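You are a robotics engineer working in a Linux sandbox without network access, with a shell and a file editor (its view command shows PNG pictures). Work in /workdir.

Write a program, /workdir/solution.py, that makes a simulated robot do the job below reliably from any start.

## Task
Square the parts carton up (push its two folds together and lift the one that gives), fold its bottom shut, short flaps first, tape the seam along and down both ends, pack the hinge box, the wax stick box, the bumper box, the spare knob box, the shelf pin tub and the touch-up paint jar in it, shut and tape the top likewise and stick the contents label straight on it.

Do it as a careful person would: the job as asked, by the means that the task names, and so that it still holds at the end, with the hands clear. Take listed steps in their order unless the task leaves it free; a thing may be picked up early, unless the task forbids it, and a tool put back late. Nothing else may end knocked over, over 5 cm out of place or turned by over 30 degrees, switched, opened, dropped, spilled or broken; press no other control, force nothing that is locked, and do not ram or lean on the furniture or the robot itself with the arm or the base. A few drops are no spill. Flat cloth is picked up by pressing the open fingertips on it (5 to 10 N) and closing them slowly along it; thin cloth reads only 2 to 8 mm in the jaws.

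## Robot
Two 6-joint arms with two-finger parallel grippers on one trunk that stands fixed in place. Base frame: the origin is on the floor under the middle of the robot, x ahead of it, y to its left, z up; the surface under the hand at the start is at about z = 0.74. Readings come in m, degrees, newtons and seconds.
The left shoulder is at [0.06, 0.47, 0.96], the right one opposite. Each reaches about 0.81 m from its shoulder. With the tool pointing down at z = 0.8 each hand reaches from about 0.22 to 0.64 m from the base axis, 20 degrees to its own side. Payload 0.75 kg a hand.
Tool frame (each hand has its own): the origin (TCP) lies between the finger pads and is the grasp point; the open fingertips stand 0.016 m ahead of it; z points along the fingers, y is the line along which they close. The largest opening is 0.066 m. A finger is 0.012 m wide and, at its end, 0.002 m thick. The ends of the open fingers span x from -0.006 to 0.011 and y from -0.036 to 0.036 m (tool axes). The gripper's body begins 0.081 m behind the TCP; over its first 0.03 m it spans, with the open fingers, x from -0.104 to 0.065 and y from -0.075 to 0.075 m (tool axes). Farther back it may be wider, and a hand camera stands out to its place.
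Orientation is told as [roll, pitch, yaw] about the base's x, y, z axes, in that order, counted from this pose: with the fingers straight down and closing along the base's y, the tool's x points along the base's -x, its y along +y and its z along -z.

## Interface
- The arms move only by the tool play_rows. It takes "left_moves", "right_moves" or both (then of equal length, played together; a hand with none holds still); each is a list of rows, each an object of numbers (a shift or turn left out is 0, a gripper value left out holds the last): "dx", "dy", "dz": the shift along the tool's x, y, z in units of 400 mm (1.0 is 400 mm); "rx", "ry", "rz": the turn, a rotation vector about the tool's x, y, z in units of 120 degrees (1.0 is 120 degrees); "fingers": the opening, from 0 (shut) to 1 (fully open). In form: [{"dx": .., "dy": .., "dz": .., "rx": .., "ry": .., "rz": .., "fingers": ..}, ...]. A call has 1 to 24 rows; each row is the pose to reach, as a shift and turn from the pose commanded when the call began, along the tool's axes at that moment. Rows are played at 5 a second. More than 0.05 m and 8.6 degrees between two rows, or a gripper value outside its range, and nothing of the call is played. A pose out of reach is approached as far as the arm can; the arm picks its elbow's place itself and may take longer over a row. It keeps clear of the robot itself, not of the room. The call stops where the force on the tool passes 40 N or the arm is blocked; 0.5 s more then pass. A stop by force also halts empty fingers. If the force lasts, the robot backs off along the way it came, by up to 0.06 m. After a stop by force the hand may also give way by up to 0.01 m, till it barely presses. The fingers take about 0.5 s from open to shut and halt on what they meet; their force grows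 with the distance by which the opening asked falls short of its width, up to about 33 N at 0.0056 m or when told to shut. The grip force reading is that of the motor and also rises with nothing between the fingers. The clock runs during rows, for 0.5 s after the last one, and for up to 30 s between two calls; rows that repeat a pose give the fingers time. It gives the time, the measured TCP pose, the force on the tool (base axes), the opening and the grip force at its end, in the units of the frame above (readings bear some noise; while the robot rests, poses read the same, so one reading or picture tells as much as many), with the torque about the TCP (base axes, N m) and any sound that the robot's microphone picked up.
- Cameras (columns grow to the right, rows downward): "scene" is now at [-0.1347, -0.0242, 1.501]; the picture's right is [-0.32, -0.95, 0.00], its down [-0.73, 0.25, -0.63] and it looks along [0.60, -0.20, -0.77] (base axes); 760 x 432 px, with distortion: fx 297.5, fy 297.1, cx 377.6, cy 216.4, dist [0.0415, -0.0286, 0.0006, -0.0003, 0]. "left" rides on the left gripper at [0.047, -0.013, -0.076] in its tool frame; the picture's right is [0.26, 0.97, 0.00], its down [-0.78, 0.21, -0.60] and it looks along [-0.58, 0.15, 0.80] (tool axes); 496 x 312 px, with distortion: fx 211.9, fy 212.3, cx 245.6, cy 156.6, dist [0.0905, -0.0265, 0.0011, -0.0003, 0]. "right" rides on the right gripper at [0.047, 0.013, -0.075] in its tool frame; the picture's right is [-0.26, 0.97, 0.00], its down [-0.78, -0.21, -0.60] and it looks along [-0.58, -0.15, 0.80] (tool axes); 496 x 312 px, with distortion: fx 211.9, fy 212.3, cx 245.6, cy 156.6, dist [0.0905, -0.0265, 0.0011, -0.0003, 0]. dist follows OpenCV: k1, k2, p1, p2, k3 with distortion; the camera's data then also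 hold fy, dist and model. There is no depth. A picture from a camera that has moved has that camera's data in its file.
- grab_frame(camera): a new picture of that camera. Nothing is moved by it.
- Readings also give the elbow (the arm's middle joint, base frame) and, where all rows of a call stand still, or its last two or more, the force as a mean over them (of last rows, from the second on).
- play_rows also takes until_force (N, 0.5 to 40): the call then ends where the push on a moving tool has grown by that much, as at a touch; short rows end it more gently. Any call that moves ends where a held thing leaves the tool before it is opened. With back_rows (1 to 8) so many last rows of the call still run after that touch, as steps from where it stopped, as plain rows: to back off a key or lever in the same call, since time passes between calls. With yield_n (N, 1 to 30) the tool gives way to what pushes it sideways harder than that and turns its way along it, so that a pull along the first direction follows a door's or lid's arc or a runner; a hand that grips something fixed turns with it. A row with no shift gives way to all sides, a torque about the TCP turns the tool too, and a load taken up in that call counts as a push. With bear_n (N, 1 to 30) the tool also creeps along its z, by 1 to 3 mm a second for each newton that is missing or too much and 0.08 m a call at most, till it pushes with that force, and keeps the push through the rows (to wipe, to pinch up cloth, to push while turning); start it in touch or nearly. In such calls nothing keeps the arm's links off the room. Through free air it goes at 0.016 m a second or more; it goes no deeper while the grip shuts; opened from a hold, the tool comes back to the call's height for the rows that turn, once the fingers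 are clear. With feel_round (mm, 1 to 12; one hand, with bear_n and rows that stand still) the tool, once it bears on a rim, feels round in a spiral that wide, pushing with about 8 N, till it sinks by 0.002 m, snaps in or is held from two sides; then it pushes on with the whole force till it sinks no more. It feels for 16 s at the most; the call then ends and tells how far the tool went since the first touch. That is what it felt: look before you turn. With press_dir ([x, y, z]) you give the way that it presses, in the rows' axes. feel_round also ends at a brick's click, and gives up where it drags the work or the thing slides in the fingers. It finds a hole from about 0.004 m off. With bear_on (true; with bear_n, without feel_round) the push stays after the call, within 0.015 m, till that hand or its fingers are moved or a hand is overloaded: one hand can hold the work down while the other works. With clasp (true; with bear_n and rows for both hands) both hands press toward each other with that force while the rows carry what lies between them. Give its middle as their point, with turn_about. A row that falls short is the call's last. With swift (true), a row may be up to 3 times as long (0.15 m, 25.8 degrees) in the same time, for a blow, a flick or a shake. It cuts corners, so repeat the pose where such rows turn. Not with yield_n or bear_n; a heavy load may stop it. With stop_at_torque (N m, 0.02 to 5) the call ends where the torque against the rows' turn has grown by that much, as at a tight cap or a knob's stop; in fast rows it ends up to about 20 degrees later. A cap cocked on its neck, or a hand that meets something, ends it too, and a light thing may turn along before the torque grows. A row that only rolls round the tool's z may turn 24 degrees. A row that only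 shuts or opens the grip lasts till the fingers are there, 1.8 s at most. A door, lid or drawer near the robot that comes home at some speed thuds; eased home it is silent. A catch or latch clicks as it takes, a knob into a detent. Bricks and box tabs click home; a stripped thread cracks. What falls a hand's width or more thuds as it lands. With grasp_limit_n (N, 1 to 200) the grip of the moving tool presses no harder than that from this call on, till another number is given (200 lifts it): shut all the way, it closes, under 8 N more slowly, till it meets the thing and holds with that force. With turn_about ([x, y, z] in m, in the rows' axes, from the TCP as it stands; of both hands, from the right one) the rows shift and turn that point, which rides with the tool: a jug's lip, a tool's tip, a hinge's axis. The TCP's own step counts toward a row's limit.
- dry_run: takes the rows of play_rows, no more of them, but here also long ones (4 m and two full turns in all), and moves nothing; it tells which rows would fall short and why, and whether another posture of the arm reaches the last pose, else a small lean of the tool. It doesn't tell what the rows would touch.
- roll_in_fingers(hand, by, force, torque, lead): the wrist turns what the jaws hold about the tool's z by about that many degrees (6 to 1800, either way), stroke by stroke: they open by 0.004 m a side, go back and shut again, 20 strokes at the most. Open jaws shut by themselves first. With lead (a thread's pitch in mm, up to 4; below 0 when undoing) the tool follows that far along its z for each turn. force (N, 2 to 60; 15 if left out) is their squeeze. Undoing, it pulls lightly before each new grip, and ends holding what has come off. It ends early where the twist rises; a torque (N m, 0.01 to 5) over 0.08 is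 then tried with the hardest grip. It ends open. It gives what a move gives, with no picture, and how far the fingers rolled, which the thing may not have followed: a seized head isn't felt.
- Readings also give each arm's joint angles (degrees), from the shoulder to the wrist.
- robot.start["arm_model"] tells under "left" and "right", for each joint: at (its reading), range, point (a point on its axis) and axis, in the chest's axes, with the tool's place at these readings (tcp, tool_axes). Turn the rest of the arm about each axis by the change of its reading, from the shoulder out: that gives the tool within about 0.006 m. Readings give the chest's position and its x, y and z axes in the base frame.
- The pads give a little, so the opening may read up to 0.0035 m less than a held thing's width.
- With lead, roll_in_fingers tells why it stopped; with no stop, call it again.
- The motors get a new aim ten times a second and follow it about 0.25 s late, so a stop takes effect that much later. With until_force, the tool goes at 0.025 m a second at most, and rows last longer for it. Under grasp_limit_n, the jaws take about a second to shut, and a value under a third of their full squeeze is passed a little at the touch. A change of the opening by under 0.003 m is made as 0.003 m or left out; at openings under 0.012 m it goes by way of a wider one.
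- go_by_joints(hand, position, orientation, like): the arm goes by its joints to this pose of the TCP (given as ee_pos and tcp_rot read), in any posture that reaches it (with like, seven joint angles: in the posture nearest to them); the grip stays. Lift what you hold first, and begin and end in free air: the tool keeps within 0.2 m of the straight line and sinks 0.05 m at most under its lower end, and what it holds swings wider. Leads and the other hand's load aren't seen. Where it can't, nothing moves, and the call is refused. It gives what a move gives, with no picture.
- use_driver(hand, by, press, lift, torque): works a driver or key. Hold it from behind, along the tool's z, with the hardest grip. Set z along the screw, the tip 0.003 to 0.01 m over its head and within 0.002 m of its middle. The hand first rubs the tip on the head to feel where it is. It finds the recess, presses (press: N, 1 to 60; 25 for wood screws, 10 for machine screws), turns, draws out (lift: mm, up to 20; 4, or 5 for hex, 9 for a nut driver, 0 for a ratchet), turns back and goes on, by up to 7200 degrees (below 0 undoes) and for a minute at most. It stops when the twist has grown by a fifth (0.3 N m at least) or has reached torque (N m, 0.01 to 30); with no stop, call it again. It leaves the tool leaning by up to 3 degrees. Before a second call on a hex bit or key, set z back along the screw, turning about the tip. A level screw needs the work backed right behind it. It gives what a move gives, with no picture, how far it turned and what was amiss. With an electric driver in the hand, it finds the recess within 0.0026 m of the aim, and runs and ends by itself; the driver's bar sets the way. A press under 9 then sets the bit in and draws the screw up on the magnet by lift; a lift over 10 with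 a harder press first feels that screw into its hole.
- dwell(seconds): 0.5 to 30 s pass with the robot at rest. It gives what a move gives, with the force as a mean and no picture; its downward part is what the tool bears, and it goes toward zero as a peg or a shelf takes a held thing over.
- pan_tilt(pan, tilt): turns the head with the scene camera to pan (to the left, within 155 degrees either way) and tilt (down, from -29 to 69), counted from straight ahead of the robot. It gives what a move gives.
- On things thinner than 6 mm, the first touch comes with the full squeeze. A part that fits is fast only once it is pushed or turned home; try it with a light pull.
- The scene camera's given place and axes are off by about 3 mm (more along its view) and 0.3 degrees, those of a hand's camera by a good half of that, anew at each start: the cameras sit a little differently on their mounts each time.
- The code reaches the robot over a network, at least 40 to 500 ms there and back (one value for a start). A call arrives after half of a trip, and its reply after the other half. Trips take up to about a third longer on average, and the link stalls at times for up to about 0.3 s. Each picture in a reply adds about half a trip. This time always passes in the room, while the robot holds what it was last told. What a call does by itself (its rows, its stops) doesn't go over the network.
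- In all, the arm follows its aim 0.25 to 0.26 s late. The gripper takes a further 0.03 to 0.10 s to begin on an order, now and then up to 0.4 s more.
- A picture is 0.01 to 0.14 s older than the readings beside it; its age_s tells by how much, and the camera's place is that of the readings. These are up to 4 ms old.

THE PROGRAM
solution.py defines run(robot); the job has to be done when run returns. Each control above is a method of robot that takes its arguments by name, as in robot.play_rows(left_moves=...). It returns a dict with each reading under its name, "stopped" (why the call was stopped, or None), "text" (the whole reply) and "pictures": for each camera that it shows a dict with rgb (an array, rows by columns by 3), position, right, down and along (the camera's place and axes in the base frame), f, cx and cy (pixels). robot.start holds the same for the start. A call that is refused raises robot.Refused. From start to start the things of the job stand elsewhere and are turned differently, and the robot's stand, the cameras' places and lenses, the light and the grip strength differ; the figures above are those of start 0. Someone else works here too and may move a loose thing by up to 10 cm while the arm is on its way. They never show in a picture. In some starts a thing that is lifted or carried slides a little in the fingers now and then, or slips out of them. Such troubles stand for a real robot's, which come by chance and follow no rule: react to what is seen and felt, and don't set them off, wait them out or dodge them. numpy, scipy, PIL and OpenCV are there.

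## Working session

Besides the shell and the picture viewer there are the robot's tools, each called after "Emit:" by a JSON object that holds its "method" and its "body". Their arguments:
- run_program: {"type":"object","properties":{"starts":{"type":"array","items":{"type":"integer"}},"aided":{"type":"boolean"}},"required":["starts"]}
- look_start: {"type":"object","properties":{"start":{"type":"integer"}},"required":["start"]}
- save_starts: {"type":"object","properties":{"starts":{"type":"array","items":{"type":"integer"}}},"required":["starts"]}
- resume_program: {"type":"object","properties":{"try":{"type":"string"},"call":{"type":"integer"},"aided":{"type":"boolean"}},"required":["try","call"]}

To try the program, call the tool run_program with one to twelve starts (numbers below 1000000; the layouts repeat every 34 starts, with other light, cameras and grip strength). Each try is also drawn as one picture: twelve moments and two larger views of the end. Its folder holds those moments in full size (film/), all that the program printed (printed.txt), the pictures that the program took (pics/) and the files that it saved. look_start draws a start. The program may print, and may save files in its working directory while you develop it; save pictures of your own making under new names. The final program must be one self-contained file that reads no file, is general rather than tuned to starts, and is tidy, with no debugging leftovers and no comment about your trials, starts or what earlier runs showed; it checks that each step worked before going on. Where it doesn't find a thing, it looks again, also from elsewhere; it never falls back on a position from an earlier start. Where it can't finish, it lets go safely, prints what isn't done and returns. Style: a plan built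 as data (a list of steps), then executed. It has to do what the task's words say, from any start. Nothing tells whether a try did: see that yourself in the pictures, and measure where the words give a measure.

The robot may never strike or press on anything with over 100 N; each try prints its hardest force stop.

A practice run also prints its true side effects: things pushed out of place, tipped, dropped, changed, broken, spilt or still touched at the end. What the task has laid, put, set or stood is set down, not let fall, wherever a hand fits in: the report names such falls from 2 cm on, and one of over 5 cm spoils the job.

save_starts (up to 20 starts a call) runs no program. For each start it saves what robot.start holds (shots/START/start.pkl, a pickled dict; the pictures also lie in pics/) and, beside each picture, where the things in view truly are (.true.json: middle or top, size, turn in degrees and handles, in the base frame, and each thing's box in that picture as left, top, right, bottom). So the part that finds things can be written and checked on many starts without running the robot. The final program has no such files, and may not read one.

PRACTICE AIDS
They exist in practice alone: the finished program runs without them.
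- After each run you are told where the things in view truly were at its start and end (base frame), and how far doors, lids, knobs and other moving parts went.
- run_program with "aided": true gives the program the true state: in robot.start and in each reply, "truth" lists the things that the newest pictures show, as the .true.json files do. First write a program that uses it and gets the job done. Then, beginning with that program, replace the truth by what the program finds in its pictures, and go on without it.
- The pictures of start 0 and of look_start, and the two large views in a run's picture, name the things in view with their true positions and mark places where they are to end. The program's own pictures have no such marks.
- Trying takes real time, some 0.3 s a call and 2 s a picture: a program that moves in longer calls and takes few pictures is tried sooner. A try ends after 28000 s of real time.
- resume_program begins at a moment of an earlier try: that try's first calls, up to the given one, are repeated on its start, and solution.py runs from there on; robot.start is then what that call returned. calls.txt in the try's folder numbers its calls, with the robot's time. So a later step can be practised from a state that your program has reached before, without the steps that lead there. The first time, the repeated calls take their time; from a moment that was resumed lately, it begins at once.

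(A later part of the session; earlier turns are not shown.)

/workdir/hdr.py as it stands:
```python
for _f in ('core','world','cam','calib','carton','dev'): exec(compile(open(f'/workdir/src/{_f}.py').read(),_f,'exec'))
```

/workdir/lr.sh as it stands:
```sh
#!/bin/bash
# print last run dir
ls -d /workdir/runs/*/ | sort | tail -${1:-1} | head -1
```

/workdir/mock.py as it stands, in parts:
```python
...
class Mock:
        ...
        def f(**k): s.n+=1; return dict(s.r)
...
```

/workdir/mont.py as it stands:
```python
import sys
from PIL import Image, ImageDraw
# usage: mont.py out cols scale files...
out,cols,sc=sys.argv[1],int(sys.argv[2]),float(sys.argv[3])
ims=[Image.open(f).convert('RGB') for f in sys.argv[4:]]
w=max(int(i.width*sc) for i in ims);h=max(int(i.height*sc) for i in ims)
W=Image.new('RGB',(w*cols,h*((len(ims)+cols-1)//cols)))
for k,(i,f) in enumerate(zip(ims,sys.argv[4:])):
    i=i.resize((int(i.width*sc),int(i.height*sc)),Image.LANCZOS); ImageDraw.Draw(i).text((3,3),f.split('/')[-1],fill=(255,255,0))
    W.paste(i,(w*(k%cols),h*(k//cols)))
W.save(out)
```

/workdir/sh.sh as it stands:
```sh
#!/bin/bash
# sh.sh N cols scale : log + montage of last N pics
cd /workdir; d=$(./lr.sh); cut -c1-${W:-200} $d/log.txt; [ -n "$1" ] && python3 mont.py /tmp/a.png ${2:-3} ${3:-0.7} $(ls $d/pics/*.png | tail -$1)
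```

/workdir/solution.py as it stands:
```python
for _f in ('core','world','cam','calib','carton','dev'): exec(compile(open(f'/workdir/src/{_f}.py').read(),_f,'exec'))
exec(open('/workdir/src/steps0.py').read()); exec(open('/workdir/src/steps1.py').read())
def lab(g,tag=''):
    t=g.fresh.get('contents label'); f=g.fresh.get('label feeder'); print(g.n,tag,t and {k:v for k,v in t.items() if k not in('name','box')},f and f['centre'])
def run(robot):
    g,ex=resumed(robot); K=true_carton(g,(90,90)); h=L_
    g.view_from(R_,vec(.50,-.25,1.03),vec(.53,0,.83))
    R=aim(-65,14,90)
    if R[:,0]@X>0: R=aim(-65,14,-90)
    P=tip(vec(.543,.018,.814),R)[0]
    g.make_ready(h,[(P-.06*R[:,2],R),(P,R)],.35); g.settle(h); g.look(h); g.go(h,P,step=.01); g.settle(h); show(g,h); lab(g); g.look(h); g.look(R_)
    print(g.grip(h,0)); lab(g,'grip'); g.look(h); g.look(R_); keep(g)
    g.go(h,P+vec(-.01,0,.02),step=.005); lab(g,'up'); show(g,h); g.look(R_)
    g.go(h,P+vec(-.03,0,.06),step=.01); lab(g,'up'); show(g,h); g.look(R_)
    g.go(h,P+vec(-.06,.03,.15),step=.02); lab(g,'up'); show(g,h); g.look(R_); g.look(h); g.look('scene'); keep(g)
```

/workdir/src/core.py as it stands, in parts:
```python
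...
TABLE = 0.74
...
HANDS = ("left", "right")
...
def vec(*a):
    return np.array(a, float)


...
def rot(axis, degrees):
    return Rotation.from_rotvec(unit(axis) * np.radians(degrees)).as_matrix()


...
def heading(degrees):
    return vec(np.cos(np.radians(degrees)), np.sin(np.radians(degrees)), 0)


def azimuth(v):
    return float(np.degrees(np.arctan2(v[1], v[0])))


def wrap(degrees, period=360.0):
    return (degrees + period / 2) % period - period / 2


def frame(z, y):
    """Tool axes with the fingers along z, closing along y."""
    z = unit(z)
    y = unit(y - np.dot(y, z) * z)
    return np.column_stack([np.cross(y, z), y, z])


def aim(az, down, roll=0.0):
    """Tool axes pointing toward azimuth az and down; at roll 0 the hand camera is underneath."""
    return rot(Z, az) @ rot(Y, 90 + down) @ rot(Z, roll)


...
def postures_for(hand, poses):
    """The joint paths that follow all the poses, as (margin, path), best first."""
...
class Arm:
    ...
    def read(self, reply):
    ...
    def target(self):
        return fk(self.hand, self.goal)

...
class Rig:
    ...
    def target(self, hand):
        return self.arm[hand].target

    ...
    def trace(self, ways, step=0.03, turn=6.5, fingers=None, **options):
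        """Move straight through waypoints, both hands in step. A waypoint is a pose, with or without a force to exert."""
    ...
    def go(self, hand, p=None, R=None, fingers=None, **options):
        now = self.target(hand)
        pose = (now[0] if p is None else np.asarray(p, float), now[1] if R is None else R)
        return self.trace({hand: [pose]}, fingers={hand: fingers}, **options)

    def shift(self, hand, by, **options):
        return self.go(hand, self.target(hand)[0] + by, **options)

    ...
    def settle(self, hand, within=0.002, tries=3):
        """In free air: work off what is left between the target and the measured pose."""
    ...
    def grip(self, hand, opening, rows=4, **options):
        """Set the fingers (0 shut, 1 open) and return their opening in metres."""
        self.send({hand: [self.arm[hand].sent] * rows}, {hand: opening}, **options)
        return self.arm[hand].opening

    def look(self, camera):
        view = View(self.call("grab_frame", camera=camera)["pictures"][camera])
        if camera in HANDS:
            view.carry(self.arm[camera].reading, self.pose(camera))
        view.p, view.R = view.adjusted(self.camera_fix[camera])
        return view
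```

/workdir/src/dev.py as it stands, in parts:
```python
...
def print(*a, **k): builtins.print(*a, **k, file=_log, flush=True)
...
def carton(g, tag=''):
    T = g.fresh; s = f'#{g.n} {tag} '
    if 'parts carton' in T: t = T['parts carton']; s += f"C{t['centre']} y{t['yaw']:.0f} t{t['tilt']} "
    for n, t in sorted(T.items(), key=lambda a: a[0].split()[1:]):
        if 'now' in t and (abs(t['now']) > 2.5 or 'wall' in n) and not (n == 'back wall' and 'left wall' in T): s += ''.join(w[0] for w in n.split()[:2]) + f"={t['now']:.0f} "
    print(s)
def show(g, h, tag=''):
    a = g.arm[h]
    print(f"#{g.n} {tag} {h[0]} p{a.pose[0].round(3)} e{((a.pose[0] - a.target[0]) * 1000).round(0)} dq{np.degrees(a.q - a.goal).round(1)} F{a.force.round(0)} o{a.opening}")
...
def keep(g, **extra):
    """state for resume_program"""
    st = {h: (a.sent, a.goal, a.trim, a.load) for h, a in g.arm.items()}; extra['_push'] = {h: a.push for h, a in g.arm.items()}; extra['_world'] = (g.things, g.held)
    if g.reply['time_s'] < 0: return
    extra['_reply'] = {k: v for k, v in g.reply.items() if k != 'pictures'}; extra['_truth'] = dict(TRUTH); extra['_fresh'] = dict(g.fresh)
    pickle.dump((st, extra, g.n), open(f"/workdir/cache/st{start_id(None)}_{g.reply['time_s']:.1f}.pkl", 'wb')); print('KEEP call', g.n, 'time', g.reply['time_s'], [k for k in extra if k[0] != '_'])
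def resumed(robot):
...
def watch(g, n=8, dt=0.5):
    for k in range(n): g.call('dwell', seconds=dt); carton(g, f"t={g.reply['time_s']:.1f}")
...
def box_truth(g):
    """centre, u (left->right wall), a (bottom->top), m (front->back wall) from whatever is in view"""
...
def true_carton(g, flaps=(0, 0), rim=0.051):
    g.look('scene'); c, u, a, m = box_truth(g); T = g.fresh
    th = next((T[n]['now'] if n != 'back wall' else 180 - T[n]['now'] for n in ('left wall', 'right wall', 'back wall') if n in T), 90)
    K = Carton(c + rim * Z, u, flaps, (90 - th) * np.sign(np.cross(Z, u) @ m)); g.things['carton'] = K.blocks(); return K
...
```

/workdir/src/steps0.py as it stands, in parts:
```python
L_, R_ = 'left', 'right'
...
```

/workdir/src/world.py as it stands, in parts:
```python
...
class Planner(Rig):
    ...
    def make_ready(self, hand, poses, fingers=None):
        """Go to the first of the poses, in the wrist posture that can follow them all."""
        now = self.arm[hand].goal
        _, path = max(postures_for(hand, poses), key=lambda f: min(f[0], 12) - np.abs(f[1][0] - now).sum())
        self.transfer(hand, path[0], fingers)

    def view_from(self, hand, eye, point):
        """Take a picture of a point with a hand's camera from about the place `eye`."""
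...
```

View /tmp/a.png

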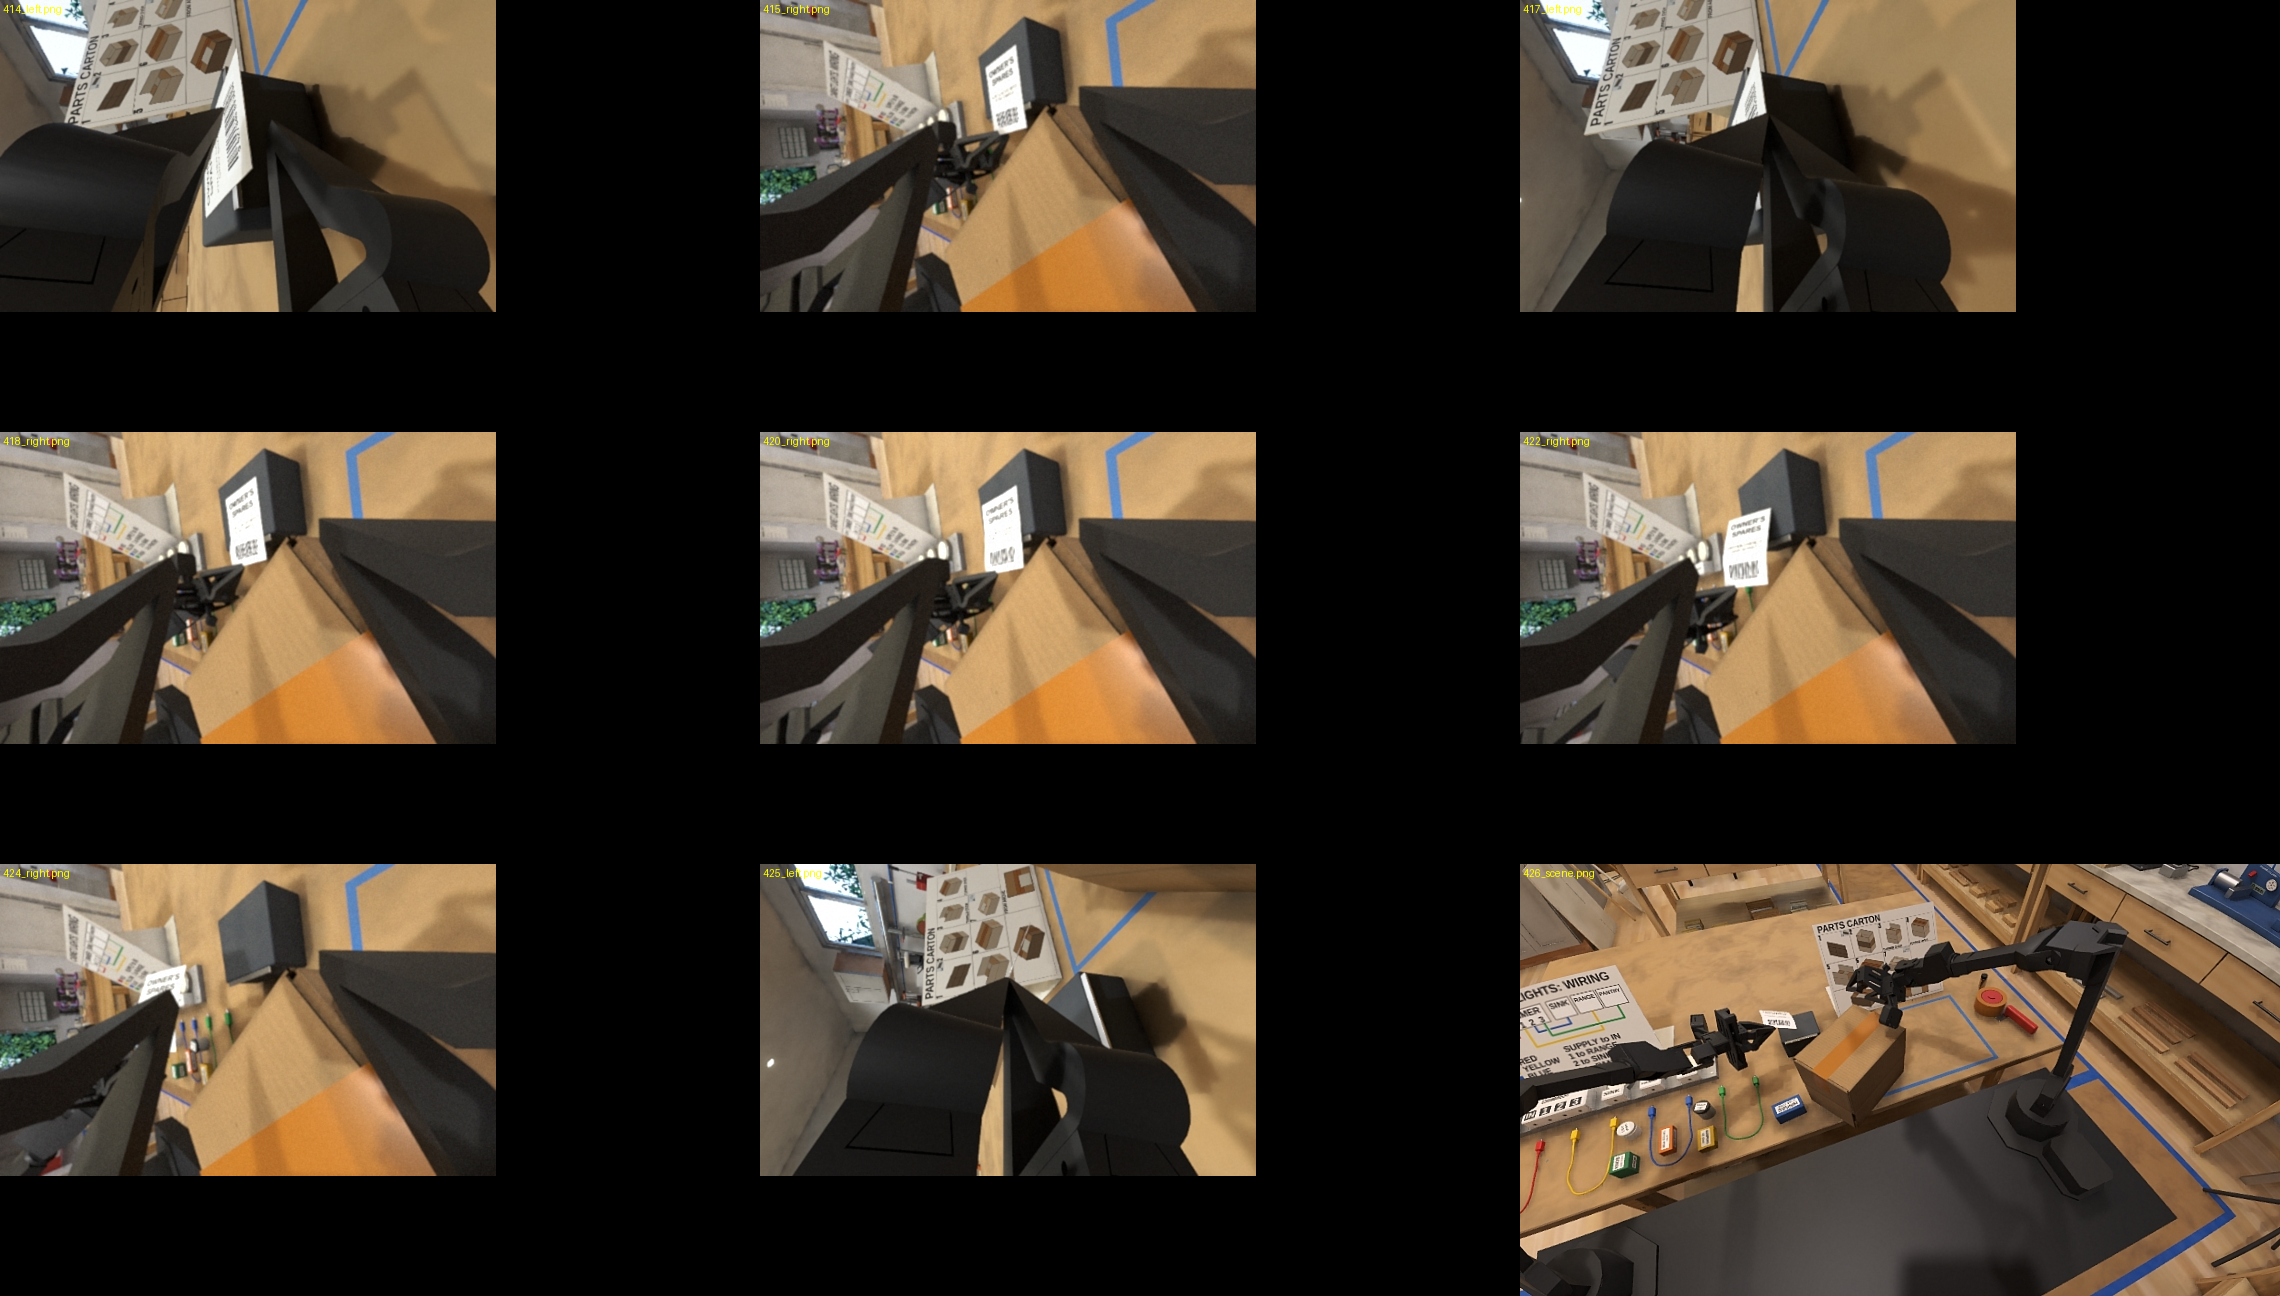

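```bash
cd /workdir; tail -3 runs/055_start0/calls.txt | cut -c1-150
cat hdr.py - > solution.py <<'E'
exec(open('/workdir/src/steps0.py').read()); exec(open('/workdir/src/steps1.py').read())
def lab(g,K,tag=''):
    t=g.fresh.get('contents label')
    if not t: print(g.n,tag,'unseen'); return
    c=np.array(t['centre'])-K.middle
    print(g.n,tag,f"u{c@K.along*1000:.0f} a{c@K.across*1000:.0f} z{c[2]*1000:.0f} yaw{wrap(t['yaw']+90-azimuth(K.along)):.0f} tilt{t['tilt']}",((np.array(t['foot_top_z'])-K.middle[2])*1000).round(),{k:v for k,v in t.items() if k not in('name','box','centre','size','yaw','tilt','foot_top_z')})
def run(robot):
    g,ex=resumed(robot); K=true_carton(g,(90,90)); h=L_; print(K.middle)
    sg=90 if aim(-65,14,90)[:,0]@X<0 else -90
    R=aim(azimuth(K.along)-65,8,sg)
    def P(hh): return tip(K.at(-.047+.016*min(1,hh/.05)**2,.054,hh+.002),R)
    g.view_from(R_,vec(.36,-.30,1.06),K.at(0,.04))
    g.go(h,g.target(h)[0]+.06*Z)
    g.make_ready(h,[P(.09),P(.008)]); g.settle(h); g.look(R_); lab(g,K); show(g,h)
    for hh in (.06,.05,.04,.03,.02,.008):
        g.go(h,*P(hh),step=.005); lab(g,K,hh)
        if hh in(.05,.03,.008): g.look(R_)
    keep(g)
    g.grip(h,.15); lab(g,K,'open'); g.look(R_)
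    for k in range(3):
        g.shift(h,-.012*R[:,2],step=.004); lab(g,K,'back'); g.look(R_)
    g.shift(h,-.04*R[:,2]+.04*Z); lab(g,K,'away'); g.look(R_); watch(g,1,3); lab(g,K); g.look('scene'); keep(g)
E
python3 mock.py 0 763.4
```

```text
362 763.5 s grab_frame
363 763.6 s grab_frame
364 763.7 s grab_frame
mock ok
```

Emit:
{"method": "resume_program", "body": {"try": "055_start0", "call": 364, "aided": true}}

```text
start 0: the program ran to its end; ended at 799 s after 31 calls; force stops 0; side effects: spares label is still touched; picture: runs/056_start0/film.png
truly, at the start (base frame, m): hinge box middle [0.308, 0.049, 0.76], turned 97.0 degrees; parts carton inside top [0.425, -0.26, 0.828], turned -90.0 degrees; wax stick box middle [0.345, -0.045, 0.751], turned -89.0 degrees; bumper box middle [0.424, 0.112, 0.75], turned 159.0 degrees; spare knob box middle [0.42, -0.045, 0.76], turned -89.0 degrees; shelf pin tub middle [0.502, 0.003, 0.757], turned 146.0 degrees; touch-up paint jar middle [0.414, 0.019, 0.761], turned -159.0 degrees; contents label middle [0.59, 0.005, 0.815], turned -90.0 degrees; parts carton front bottom flap middle [0.376, -0.26, 0.742], turned to 0.0 degrees (shut 90.0, open 0.0); parts carton left bottom flap middle [0.38, -0.225, 0.749], turned to 0.0 degrees (shut 90.0, open 0.0); parts carton back bottom flap middle [0.376, -0.43, 0.752], turned to 0.0 degrees (shut 90.0, open 0.0); parts carton left wall middle [0.47, -0.225, 0.749], turned to 2.0 degrees (shut 90.0, open 0.0); parts carton back wall middle [0.47, -0.43, 0.752], turned to 178.0 degrees (shut 90.0, open 0.0); parts carton left top flap middle [0.56, -0.225, 0.749], turned to 0.0 degrees (shut 90.0, open 0.0); parts carton front top flap middle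 [0.564, -0.26, 0.742], turned to 0.0 degrees (shut 90.0, open 0.0); parts carton back top flap middle [0.564, -0.43, 0.752], turned to 0.0 degrees (shut 90.0, open 0.0)
truly, at the end (base frame, m): parts carton middle [0.359, -0.105, 0.879], turned -46.0 degrees; hinge box middle [0.352, 0.115, 0.76], turned 108.0 degrees; parts carton inside top [0.421, -0.044, 0.924], turned -46.0 degrees; wax stick box middle [0.393, 0.407, 0.751], turned 1.0 degrees; bumper box middle [0.358, 0.311, 0.75], turned -179.0 degrees; spare knob box middle [0.355, 0.499, 0.76], turned 0.0 degrees; shelf pin tub middle [0.456, 0.499, 0.757], turned -165.0 degrees; touch-up paint jar middle [0.446, 0.31, 0.761], turned -106.0 degrees; contents label middle [0.456, -0.027, 0.956], turned -135.0 degrees; parts carton back bottom flap middle [0.454, -0.015, 0.93], turned to 90.1 degrees (shut 90.0, open 0.0); parts carton left bottom flap middle [0.367, 0.012, 0.924], turned to 89.9 degrees (shut 90.0, open 0.0); parts carton back wall middle [0.486, 0.014, 0.879], turned to 90.7 degrees (shut 90.0, open 0.0); parts carton front bottom flap middle [0.39, -0.074, 0.93], turned to 90.1 degrees (shut 90.0, open 0.0); parts carton right bottom flap middle [0.477, -0.101, 0.928], turned to 89.9 degrees (shut 90.0, open 0.0); parts carton left wall middle [0.338, 0.043, 0.876], turned to 89.3 degrees (shut 90.0, open 0.0); parts carton back top flap middle [0.487, 0.012, 0.786], turned to 1.5 degrees (shut 90.0, open 0.0)
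truly, parts that move: parts carton front bottom flap turns from 90 (shut) to 0 (open) degrees: 0 at the start, 0 to 90.2 on the way, 90.1 at the end; parts carton left bottom flap turns from 90 (shut) to 0 (open) degrees: 0 at the start, 0 to 90 on the way, 89.9 at the end; parts carton back bottom flap turns from 90 (shut) to 0 (open) degrees: 0 at the start, 0 to 90.3 on the way, 90.1 at the end; parts carton left wall turns from 90 (shut) to 0 (open) degrees: 2 at the start, 2 to 89.3 on the way, 89.3 at the end; parts carton back wall turns from 90 (shut) to 0 (open) degrees: 178 at the start, 90.7 to 178 on the way, 90.7 at the end; parts carton left top flap turns from 90 (shut) to 0 (open) degrees: 0 at the start, 0 to 0 on the way, 0 at the end; parts carton front top flap turns from 90 (shut) to 0 (open) degrees: 0 at the start, 0 to 0 on the way, 0 at the end; parts carton back top flap turns from 90 (shut) to 0 (open) degrees: 0 at the start, 0 to 1.5 on the way, 1.5 at the end
```

```bash
cd /workdir; W=170 ./sh.sh 9 3 1.0
```

```text
   box c[ 0.382 -0.116  0.876] u[ 0.56 -0.83  0.  ] a[ 0.  0. -1.] th89 n8 res2.3
[ 0.3816 -0.1157  0.927 ]
122  u15 a37 z73 yaw-1 tilt26 [48. 99.] {}
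#122  l p[ 0.416 -0.047  1.021] e[-1. -0. -0.] dq[-0.1 -0.2  0.3  0.  -0.1  0.5] F[-2.  1.  0.] o0.0
123 0.06 u16 a38 z41 yaw-1 tilt27 [15. 66.] {}
124 0.05 u16 a38 z28 yaw-1 tilt27 [ 3. 54.] {}
126 0.04 u12 a37 z19 yaw-0 tilt20 [ 1. 37.] {}
127 0.03 u9 a36 z15 yaw-0 tilt15 [ 1. 28.] {}
129 0.02 u5 a36 z11 yaw-1 tilt15 [ 1. 21.] {}
130 0.008 u5 a35 z10 yaw-0 tilt10 [ 1. 19.] {}
KEEP call 131 time 787.1 []
132 open u5 a35 z10 yaw1 tilt7 [ 1. 19.] {}
134 back u-0 a47 z13 yaw2 tilt6 [ 7. 20.] {}
136 back u-5 a57 z15 yaw2 tilt5 [10. 20.] {}
138 back u-10 a69 z18 yaw2 tilt9 [ 9. 26.] {}
140 away u-31 a111 z29 yaw11 tilt35 [ 5. 54.] {}
#142 t=799.2 C[0.359, -0.105, 0.879] y-46 t90 bb=90 lb=90 fb=90 rb=90 lw=89 
142  u-31 a111 z29 yaw11 tilt35 [ 5. 54.] {}
KEEP call 143 time 799.2 []
```

View /tmp/a.png

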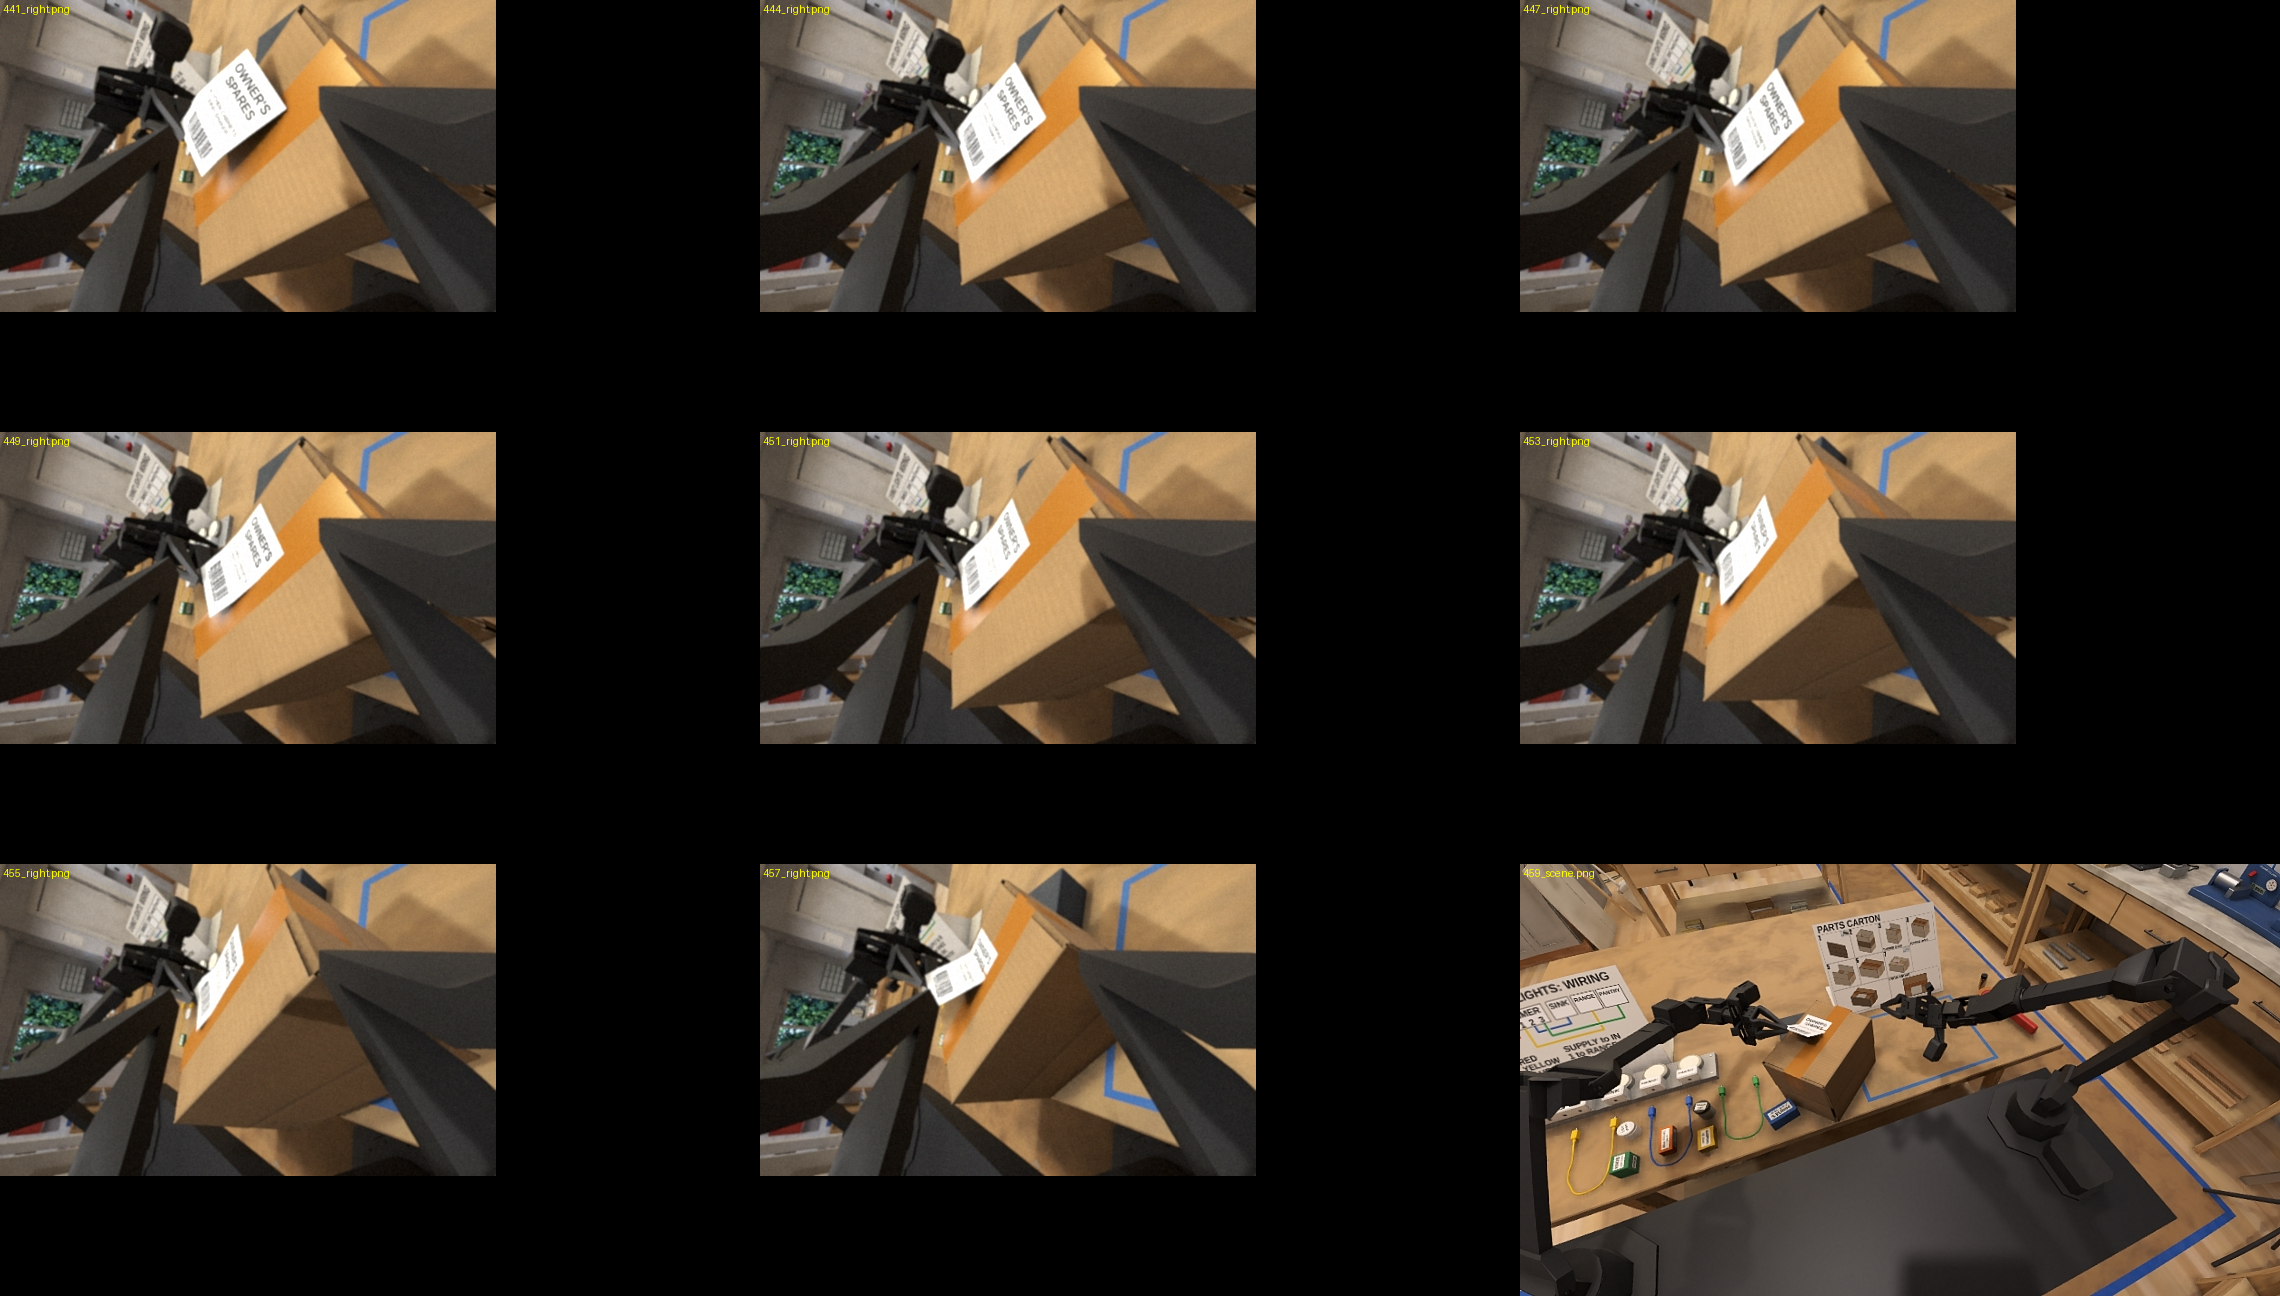

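```bash
cd /workdir; grep -n " 78[67]\.[0-9] s" runs/056_start0/calls.txt | cut -c1-100
cat hdr.py - > solution.py <<'E'
exec(open('/workdir/src/steps0.py').read()); exec(open('/workdir/src/steps1.py').read())
def lab(g,K,tag=''):
    t=g.fresh.get('contents label')
    if not t: print(g.n,tag,'unseen'); return
    c=np.array(t['centre'])-K.middle
    print(g.n,tag,f"u{c@K.along*1000:.0f} a{c@K.across*1000:.0f} z{c[2]*1000:.0f} yaw{wrap(t['yaw']+90-azimuth(K.along)):.0f} tilt{t['tilt']}",((np.array(t['foot_top_z'])-K.middle[2])*1000).round(),{k:v for k,v in t.items() if k not in('name','box','centre','size','yaw','tilt','foot_top_z')})
def run(robot):
    g,ex=resumed(robot); K=true_carton(g,(90,90)); h=L_; print(K.middle)
    R=g.target(h)[1]; Q=aim(azimuth(-K.along),55,0)
    def W(u,hh,f=0,a=.036): return (*tip(K.at(u,a,hh+.002),Q),-f*Z)
    g.make_ready(R_,[W(.03,.04),W(.03,0),W(-.05,0)],.7); g.settle(R_)
    g.trace({R_:[W(.03,.005),W(.03,0,8)]},step=.01); lab(g,K,'pressed'); show(g,R_)
    g.trace({R_:[W(0,0,10)]},step=.01); lab(g,K,'wiped'); show(g,R_); g.look(R_); g.look('scene')
    g.grip(h,.15); lab(g,K,'open')
    for k in range(4):
        g.shift(h,-.008*R[:,2],step=.004); lab(g,K,'back'); show(g,h); carton(g)
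    g.look(R_); g.shift(h,-.05*R[:,2]+.04*Z); lab(g,K,'away'); g.look(R_); g.shift(h,-.05*R[:,2]+.04*Z); g.look(h)
    g.trace({R_:[W(-.05,0,8)]},step=.01); lab(g,K,'wiped'); carton(g); g.look(R_)
    g.trace({R_:[W(-.05,.05)]}); lab(g,K,'up'); g.look(R_);watch(g,1,3); lab(g,K); g.look('scene'); keep(g)
E
python3 mock.py 0 787.1
```

```text
382:382 787.1 s play_rows
383:383 787.2 s grab_frame
mock ok
```

Emit:
{"method": "resume_program", "body": {"try": "056_start0", "call": 382, "aided": true}}

```text
start 0: the program ran to its end; ended at 823 s after 26 calls; force stops 0; side effects: none; picture: runs/057_start0/film.png
truly, at the start (base frame, m): hinge box middle [0.308, 0.049, 0.76], turned 97.0 degrees; parts carton inside top [0.425, -0.26, 0.828], turned -90.0 degrees; wax stick box middle [0.345, -0.045, 0.751], turned -89.0 degrees; bumper box middle [0.424, 0.112, 0.75], turned 159.0 degrees; spare knob box middle [0.42, -0.045, 0.76], turned -89.0 degrees; shelf pin tub middle [0.502, 0.003, 0.757], turned 146.0 degrees; touch-up paint jar middle [0.414, 0.019, 0.761], turned -159.0 degrees; contents label middle [0.59, 0.005, 0.815], turned -90.0 degrees; parts carton front bottom flap middle [0.376, -0.26, 0.742], turned to 0.0 degrees (shut 90.0, open 0.0); parts carton left bottom flap middle [0.38, -0.225, 0.749], turned to 0.0 degrees (shut 90.0, open 0.0); parts carton back bottom flap middle [0.376, -0.43, 0.752], turned to 0.0 degrees (shut 90.0, open 0.0); parts carton left wall middle [0.47, -0.225, 0.749], turned to 2.0 degrees (shut 90.0, open 0.0); parts carton back wall middle [0.47, -0.43, 0.752], turned to 178.0 degrees (shut 90.0, open 0.0); parts carton left top flap middle [0.56, -0.225, 0.749], turned to 0.0 degrees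 (shut 90.0, open 0.0); parts carton front top flap middle [0.564, -0.26, 0.742], turned to 0.0 degrees (shut 90.0, open 0.0); parts carton back top flap middle [0.564, -0.43, 0.752], turned to 0.0 degrees (shut 90.0, open 0.0)
truly, at the end (base frame, m): parts carton middle [0.275, -0.116, 0.876], turned -56.0 degrees; hinge box middle [0.354, 0.118, 0.76], turned 89.0 degrees; parts carton inside top [0.347, -0.068, 0.921], turned -56.0 degrees; wax stick box middle [0.393, 0.407, 0.751], turned 1.0 degrees; bumper box middle [0.358, 0.311, 0.75], turned -179.0 degrees; spare knob box middle [0.355, 0.499, 0.76], turned 0.0 degrees; shelf pin tub middle [0.456, 0.499, 0.757], turned -165.0 degrees; touch-up paint jar middle [0.446, 0.31, 0.761], turned -106.0 degrees; contents label middle [0.38, -0.05, 0.929], turned -146.0 degrees; parts carton back bottom flap middle [0.384, -0.045, 0.927], turned to 90.3 degrees (shut 90.0, open 0.0); parts carton front bottom flap middle [0.311, -0.092, 0.927], turned to 90.1 degrees (shut 90.0, open 0.0); parts carton left bottom flap middle [0.303, -0.003, 0.923], turned to 90.1 degrees (shut 90.0, open 0.0); parts carton back wall middle [0.42, -0.021, 0.876], turned to 90.7 degrees (shut 90.0, open 0.0); parts carton left wall middle [0.28, 0.033, 0.876], turned to 89.3 degrees (shut 90.0, open 0.0); parts carton back top flap middle [0.42, -0.021, 0.783], turned to 0.1 degrees (shut 90.0, open 0.0); parts carton front top flap middle [0.276, -0.115, 0.783], turned to 1.3 degrees (shut 90.0, open 0.0)
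truly, parts that move: parts carton front bottom flap turns from 90 (shut) to 0 (open) degrees: 0 at the start, 0 to 90.2 on the way, 90.1 at the end; parts carton left bottom flap turns from 90 (shut) to 0 (open) degrees: 0 at the start, 0 to 90.1 on the way, 90.1 at the end; parts carton back bottom flap turns from 90 (shut) to 0 (open) degrees: 0 at the start, 0 to 90.3 on the way, 90.3 at the end; parts carton left wall turns from 90 (shut) to 0 (open) degrees: 2 at the start, 2 to 89.3 on the way, 89.3 at the end; parts carton back wall turns from 90 (shut) to 0 (open) degrees: 178 at the start, 90.7 to 178 on the way, 90.7 at the end; parts carton left top flap turns from 90 (shut) to 0 (open) degrees: 0 at the start, 0 to 0 on the way, -0 at the end; parts carton front top flap turns from 90 (shut) to 0 (open) degrees: 0 at the start, 0 to 1.3 on the way, 1.3 at the end; parts carton back top flap turns from 90 (shut) to 0 (open) degrees: 0 at the start, 0 to 1.5 on the way, 0.1 at the end
```

```bash
cd /workdir; W=170 ./sh.sh 6 3 0.9
```

```text
   box c[ 0.38  -0.116  0.876] u[ 0.56 -0.83  0.  ] a[ 0.  0. -1.] th89 n8 res2.6
[ 0.3798 -0.1165  0.927 ]
138 pressed u4 a37 z11 yaw1 tilt18 [ 2. 19.] {}
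#138  r p[ 0.434 -0.129  0.948] e[2. 1. 6.] dq[-0.2 -0.4 -0.3  0.5  0.1  0.3] F[11.  3. 19.] o0.0459
139 wiped u4 a37 z10 yaw1 tilt19 [ 2. 19.] {}
#139  r p[ 0.425 -0.118  0.948] e[ 10. -13.   6.] dq[-1.6 -1.2  0.6 -0.9 -0.3 -0. ] F[ 2. -8. 17.] o0.0459
142 open u4 a37 z11 yaw-0 tilt19 [ 1. 20.] {}
143 back u1 a38 z9 yaw-0 tilt4 [ 1. 17.] {}
#143  l p[ 0.413 -0.028  0.947] e[ 1. -1.  6.] dq[-0.  -0.1 -0.9 -0.1  0.2 -0.4] F[ 3. -3.  3.] o0.0096
#143  C[0.306, -0.161, 0.876] y-56 t90 bb=90 lb=90 fb=90 lw=89 
144 back u1 a37 z7 yaw-0 tilt2 [ 1. 13.] {}
#144  l p[ 0.418 -0.02   0.944] e[ 1. -0.  2.] dq[ 0.1  0.1 -0.6 -0.1  0.2 -0. ] F[-5.  4.  2.] o0.01
#144  C[0.306, -0.161, 0.876] y-56 t90 bb=90 fb=90 lb=90 lw=89 
145 back u1 a37 z2 yaw-0 tilt2 [1. 3.] {}
#145  l p[ 0.422 -0.014  0.942] e[ 1. -1. -0.] dq[ 0.   0.4 -0.7  0.   0.1 -0.1] F[-4.  3.  0.] o0.01
#145  C[0.306, -0.161, 0.876] y-56 t90 bb=90 fb=90 lb=90 lw=89 
146 back u-0 a38 z2 yaw-0 tilt2 [1. 3.] {}
#146  l p[ 0.426 -0.006  0.939] e[ 1.  0. -5.] dq[ 0.1  0.6 -0.4  0.1  0.  -0. ] F[ 1.  0. -0.] o0.01
#146  C[0.306, -0.161, 0.876] y-56 t90 bb=90 fb=90 lb=90 lw=89 
148 away u-0 a38 z2 yaw-0 tilt2 [1. 3.] {}
152 wiped u-54 a38 z2 yaw-0 tilt1 [1. 3.] {}
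#152  C[0.276, -0.115, 0.876] y-56 t90 bb=90 fb=90 lb=90 lw=89 
154 up u-55 a37 z2 yaw-0 tilt0 [1. 2.] {}
#156 t=822.7 C[0.275, -0.116, 0.876] y-56 t90 bb=90 fb=90 lb=90 lw=89 
156  u-55 a37 z2 yaw-0 tilt0 [1. 2.] {}
KEEP call 157 time 822.7 []
```

View /tmp/a.png

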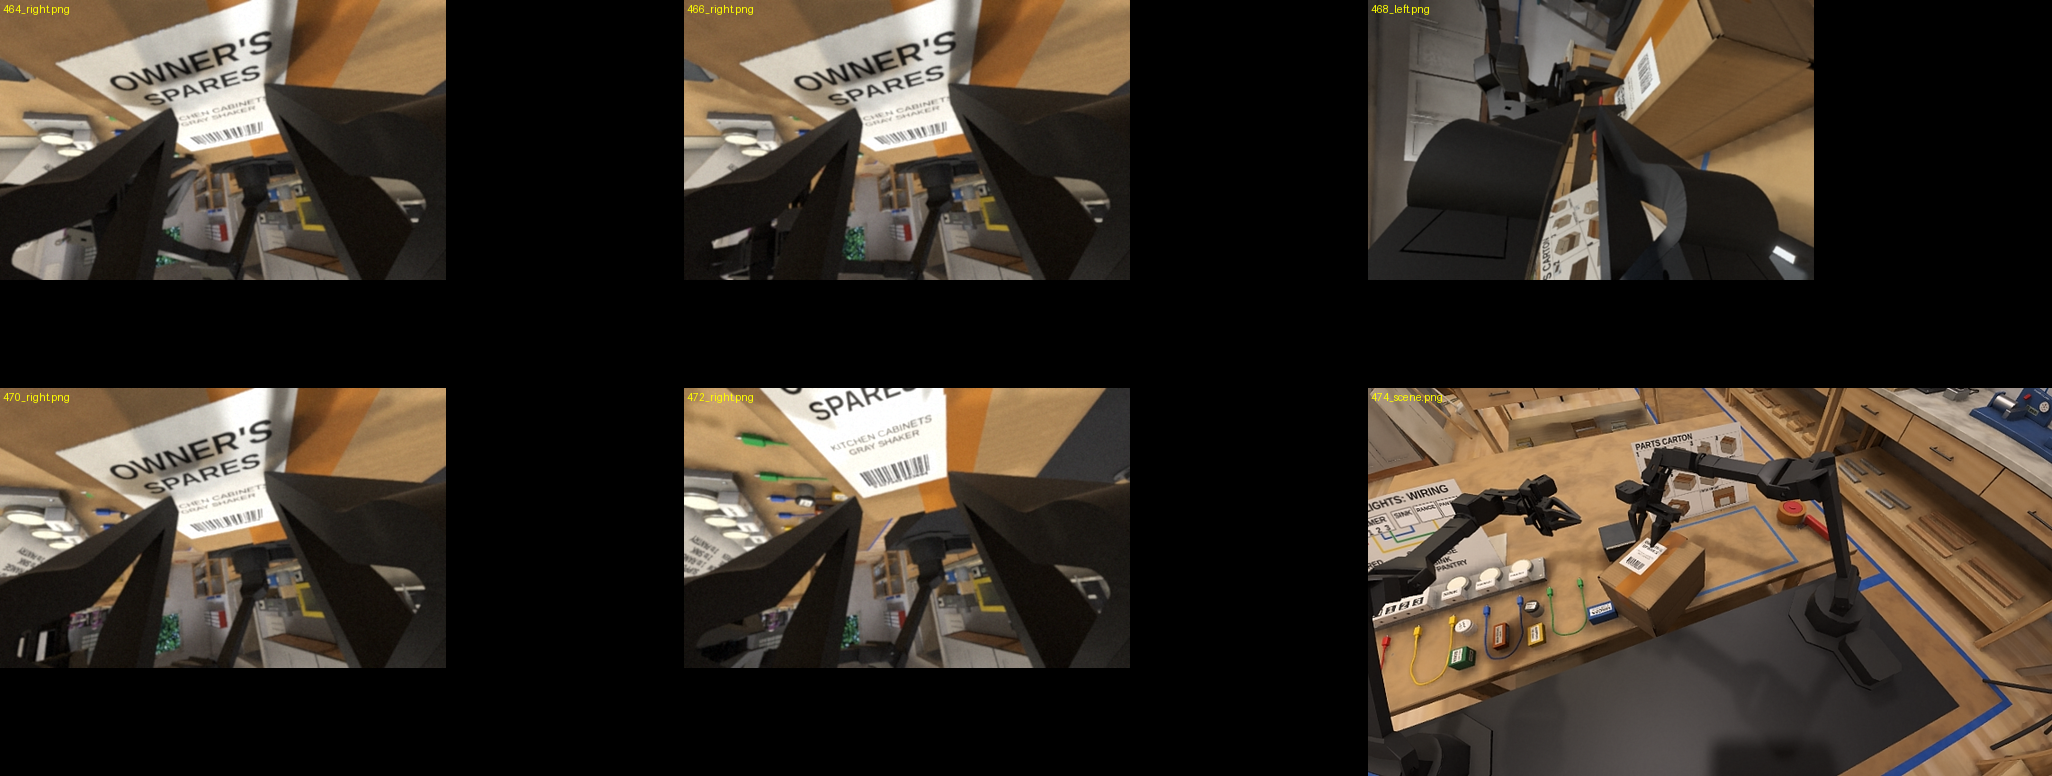

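```bash
cd /workdir
cat hdr.py - > solution.py <<'E'
exec(open('/workdir/src/steps0.py').read()); exec(open('/workdir/src/steps1.py').read())
def run(robot):
    g,ex=resumed(robot); K=true_carton(g,(90,90)); print(K.middle)
    u0=K.along; c0=K.middle-.07*Z
    def both(c,az,ph,gap,f):
        u=heading(az); n=rot(u,ph)@Z; p=np.radians(20*np.cos(np.radians(ph))); out={}
        for h,s in ((L_,1),(R_,-1)):
            z=s*np.cos(p)*u-np.sin(p)*n; R=frame(z,np.cross(z,n))
            out[h]=[(*tip(c-s*(.1245+gap+.002*abs(np.cos(np.radians(ph))))*u-.002*R[:,0],R),s*f*u)]
        return out
    def join(*a): return {h:sum((x[h] for x in a),[]) for h in HANDS}
    a0=azimuth(u0); F=14; c1=vec(.385,-.09,.93); c2=vec(.375,-.08,TABLE+.074); a1=-62
    print(both(c0,a0,0,0,0)[L_][0][1])
    turn=[both(c1,a1,-ph,0,F) for ph in range(0,181,15)]
    allw=join(both(c0+.03*Z,a0,0,.04,0),both(c0,a0,0,.015,0),*turn,both(c2,a1,-180,0,F),both(c2+.01*Z,a1,-180,.03,0))
    for h in HANDS: print(h,[round(f[0]) for f in postures_for(h,allw[h])]); g.make_ready(h,allw[h],1)
    g.trace(both(c0,a0,0,.015,0)); g.settle(L_); g.settle(R_)
    g.trace(join(both(c0,a0,0,.001,0),both(c0,a0,0,0,F)),step=.007); show(g,L_); show(g,R_); g.look('scene'); box_truth(g)
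    g.trace(join(both(c0+.04*Z,a0,0,0,F),turn[0]),step=.012); show(g,L_); show(g,R_); g.look('scene'); box_truth(g)
    for k in range(1,13,3):
        g.trace(join(*turn[k:k+3]),turn=5); show(g,L_); show(g,R_); g.look('scene'); box_truth(g)
    g.trace(join(both(c2+.02*Z,a1,-180,0,F),both(c2-.004*Z,a1,-180,0,F)),step=.01); show(g,L_); show(g,R_); box_truth(g)
    g.trace(join(both(c2,a1,-180,0,0),both(c2+.01*Z,a1,-180,.03,0)),step=.01); g.look('scene'); box_truth(g); carton(g); keep(g)
E
python3 mock.py 0 732.4; head -12 /tmp/mock/log.txt
```

```text
   box c[ 0.382 -0.116  0.876] u[ 0.56 -0.83  0.  ] a[ 0.  0. -1.] th89 n12 res3.3
[ 0.3815 -0.1158  0.9273]
[[ 0.1925 -0.8265  0.5289]
 [-0.2827 -0.5629 -0.7767]
 [ 0.9397 -0.     -0.342 ]]Traceback (most recent call last):
  File "/workdir/mock.py", line 37, in <module>
    runpy.run_path('/workdir/solution.py')['run'](Mock(n,sys.argv[2] if len(sys.argv)>2 else None));print('mock ok')
    ~~~~~~~~~~~~~~~~~~~~~~~~~~~~~~~~~~~~~~~~~~~~~^^^^^^^^^^^^^^^^^^^^^^^^^^^^^^^^^^^^^^^^^^^^^^^^^^
  File "/workdir/solution.py", line 17, in run
    for h in HANDS: print(h,[round(f[0]) for f in postures_for(h,allw[h])]); g.make_ready(h,allw[h],1)
                                                  ~~~~~~~~~~~~^^^^^^^^^^^
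  File "core", line 174, in postures_for
<run_path>.OutOfReach: the left arm cannot follow the way from [0.279 0.035 0.891]
```

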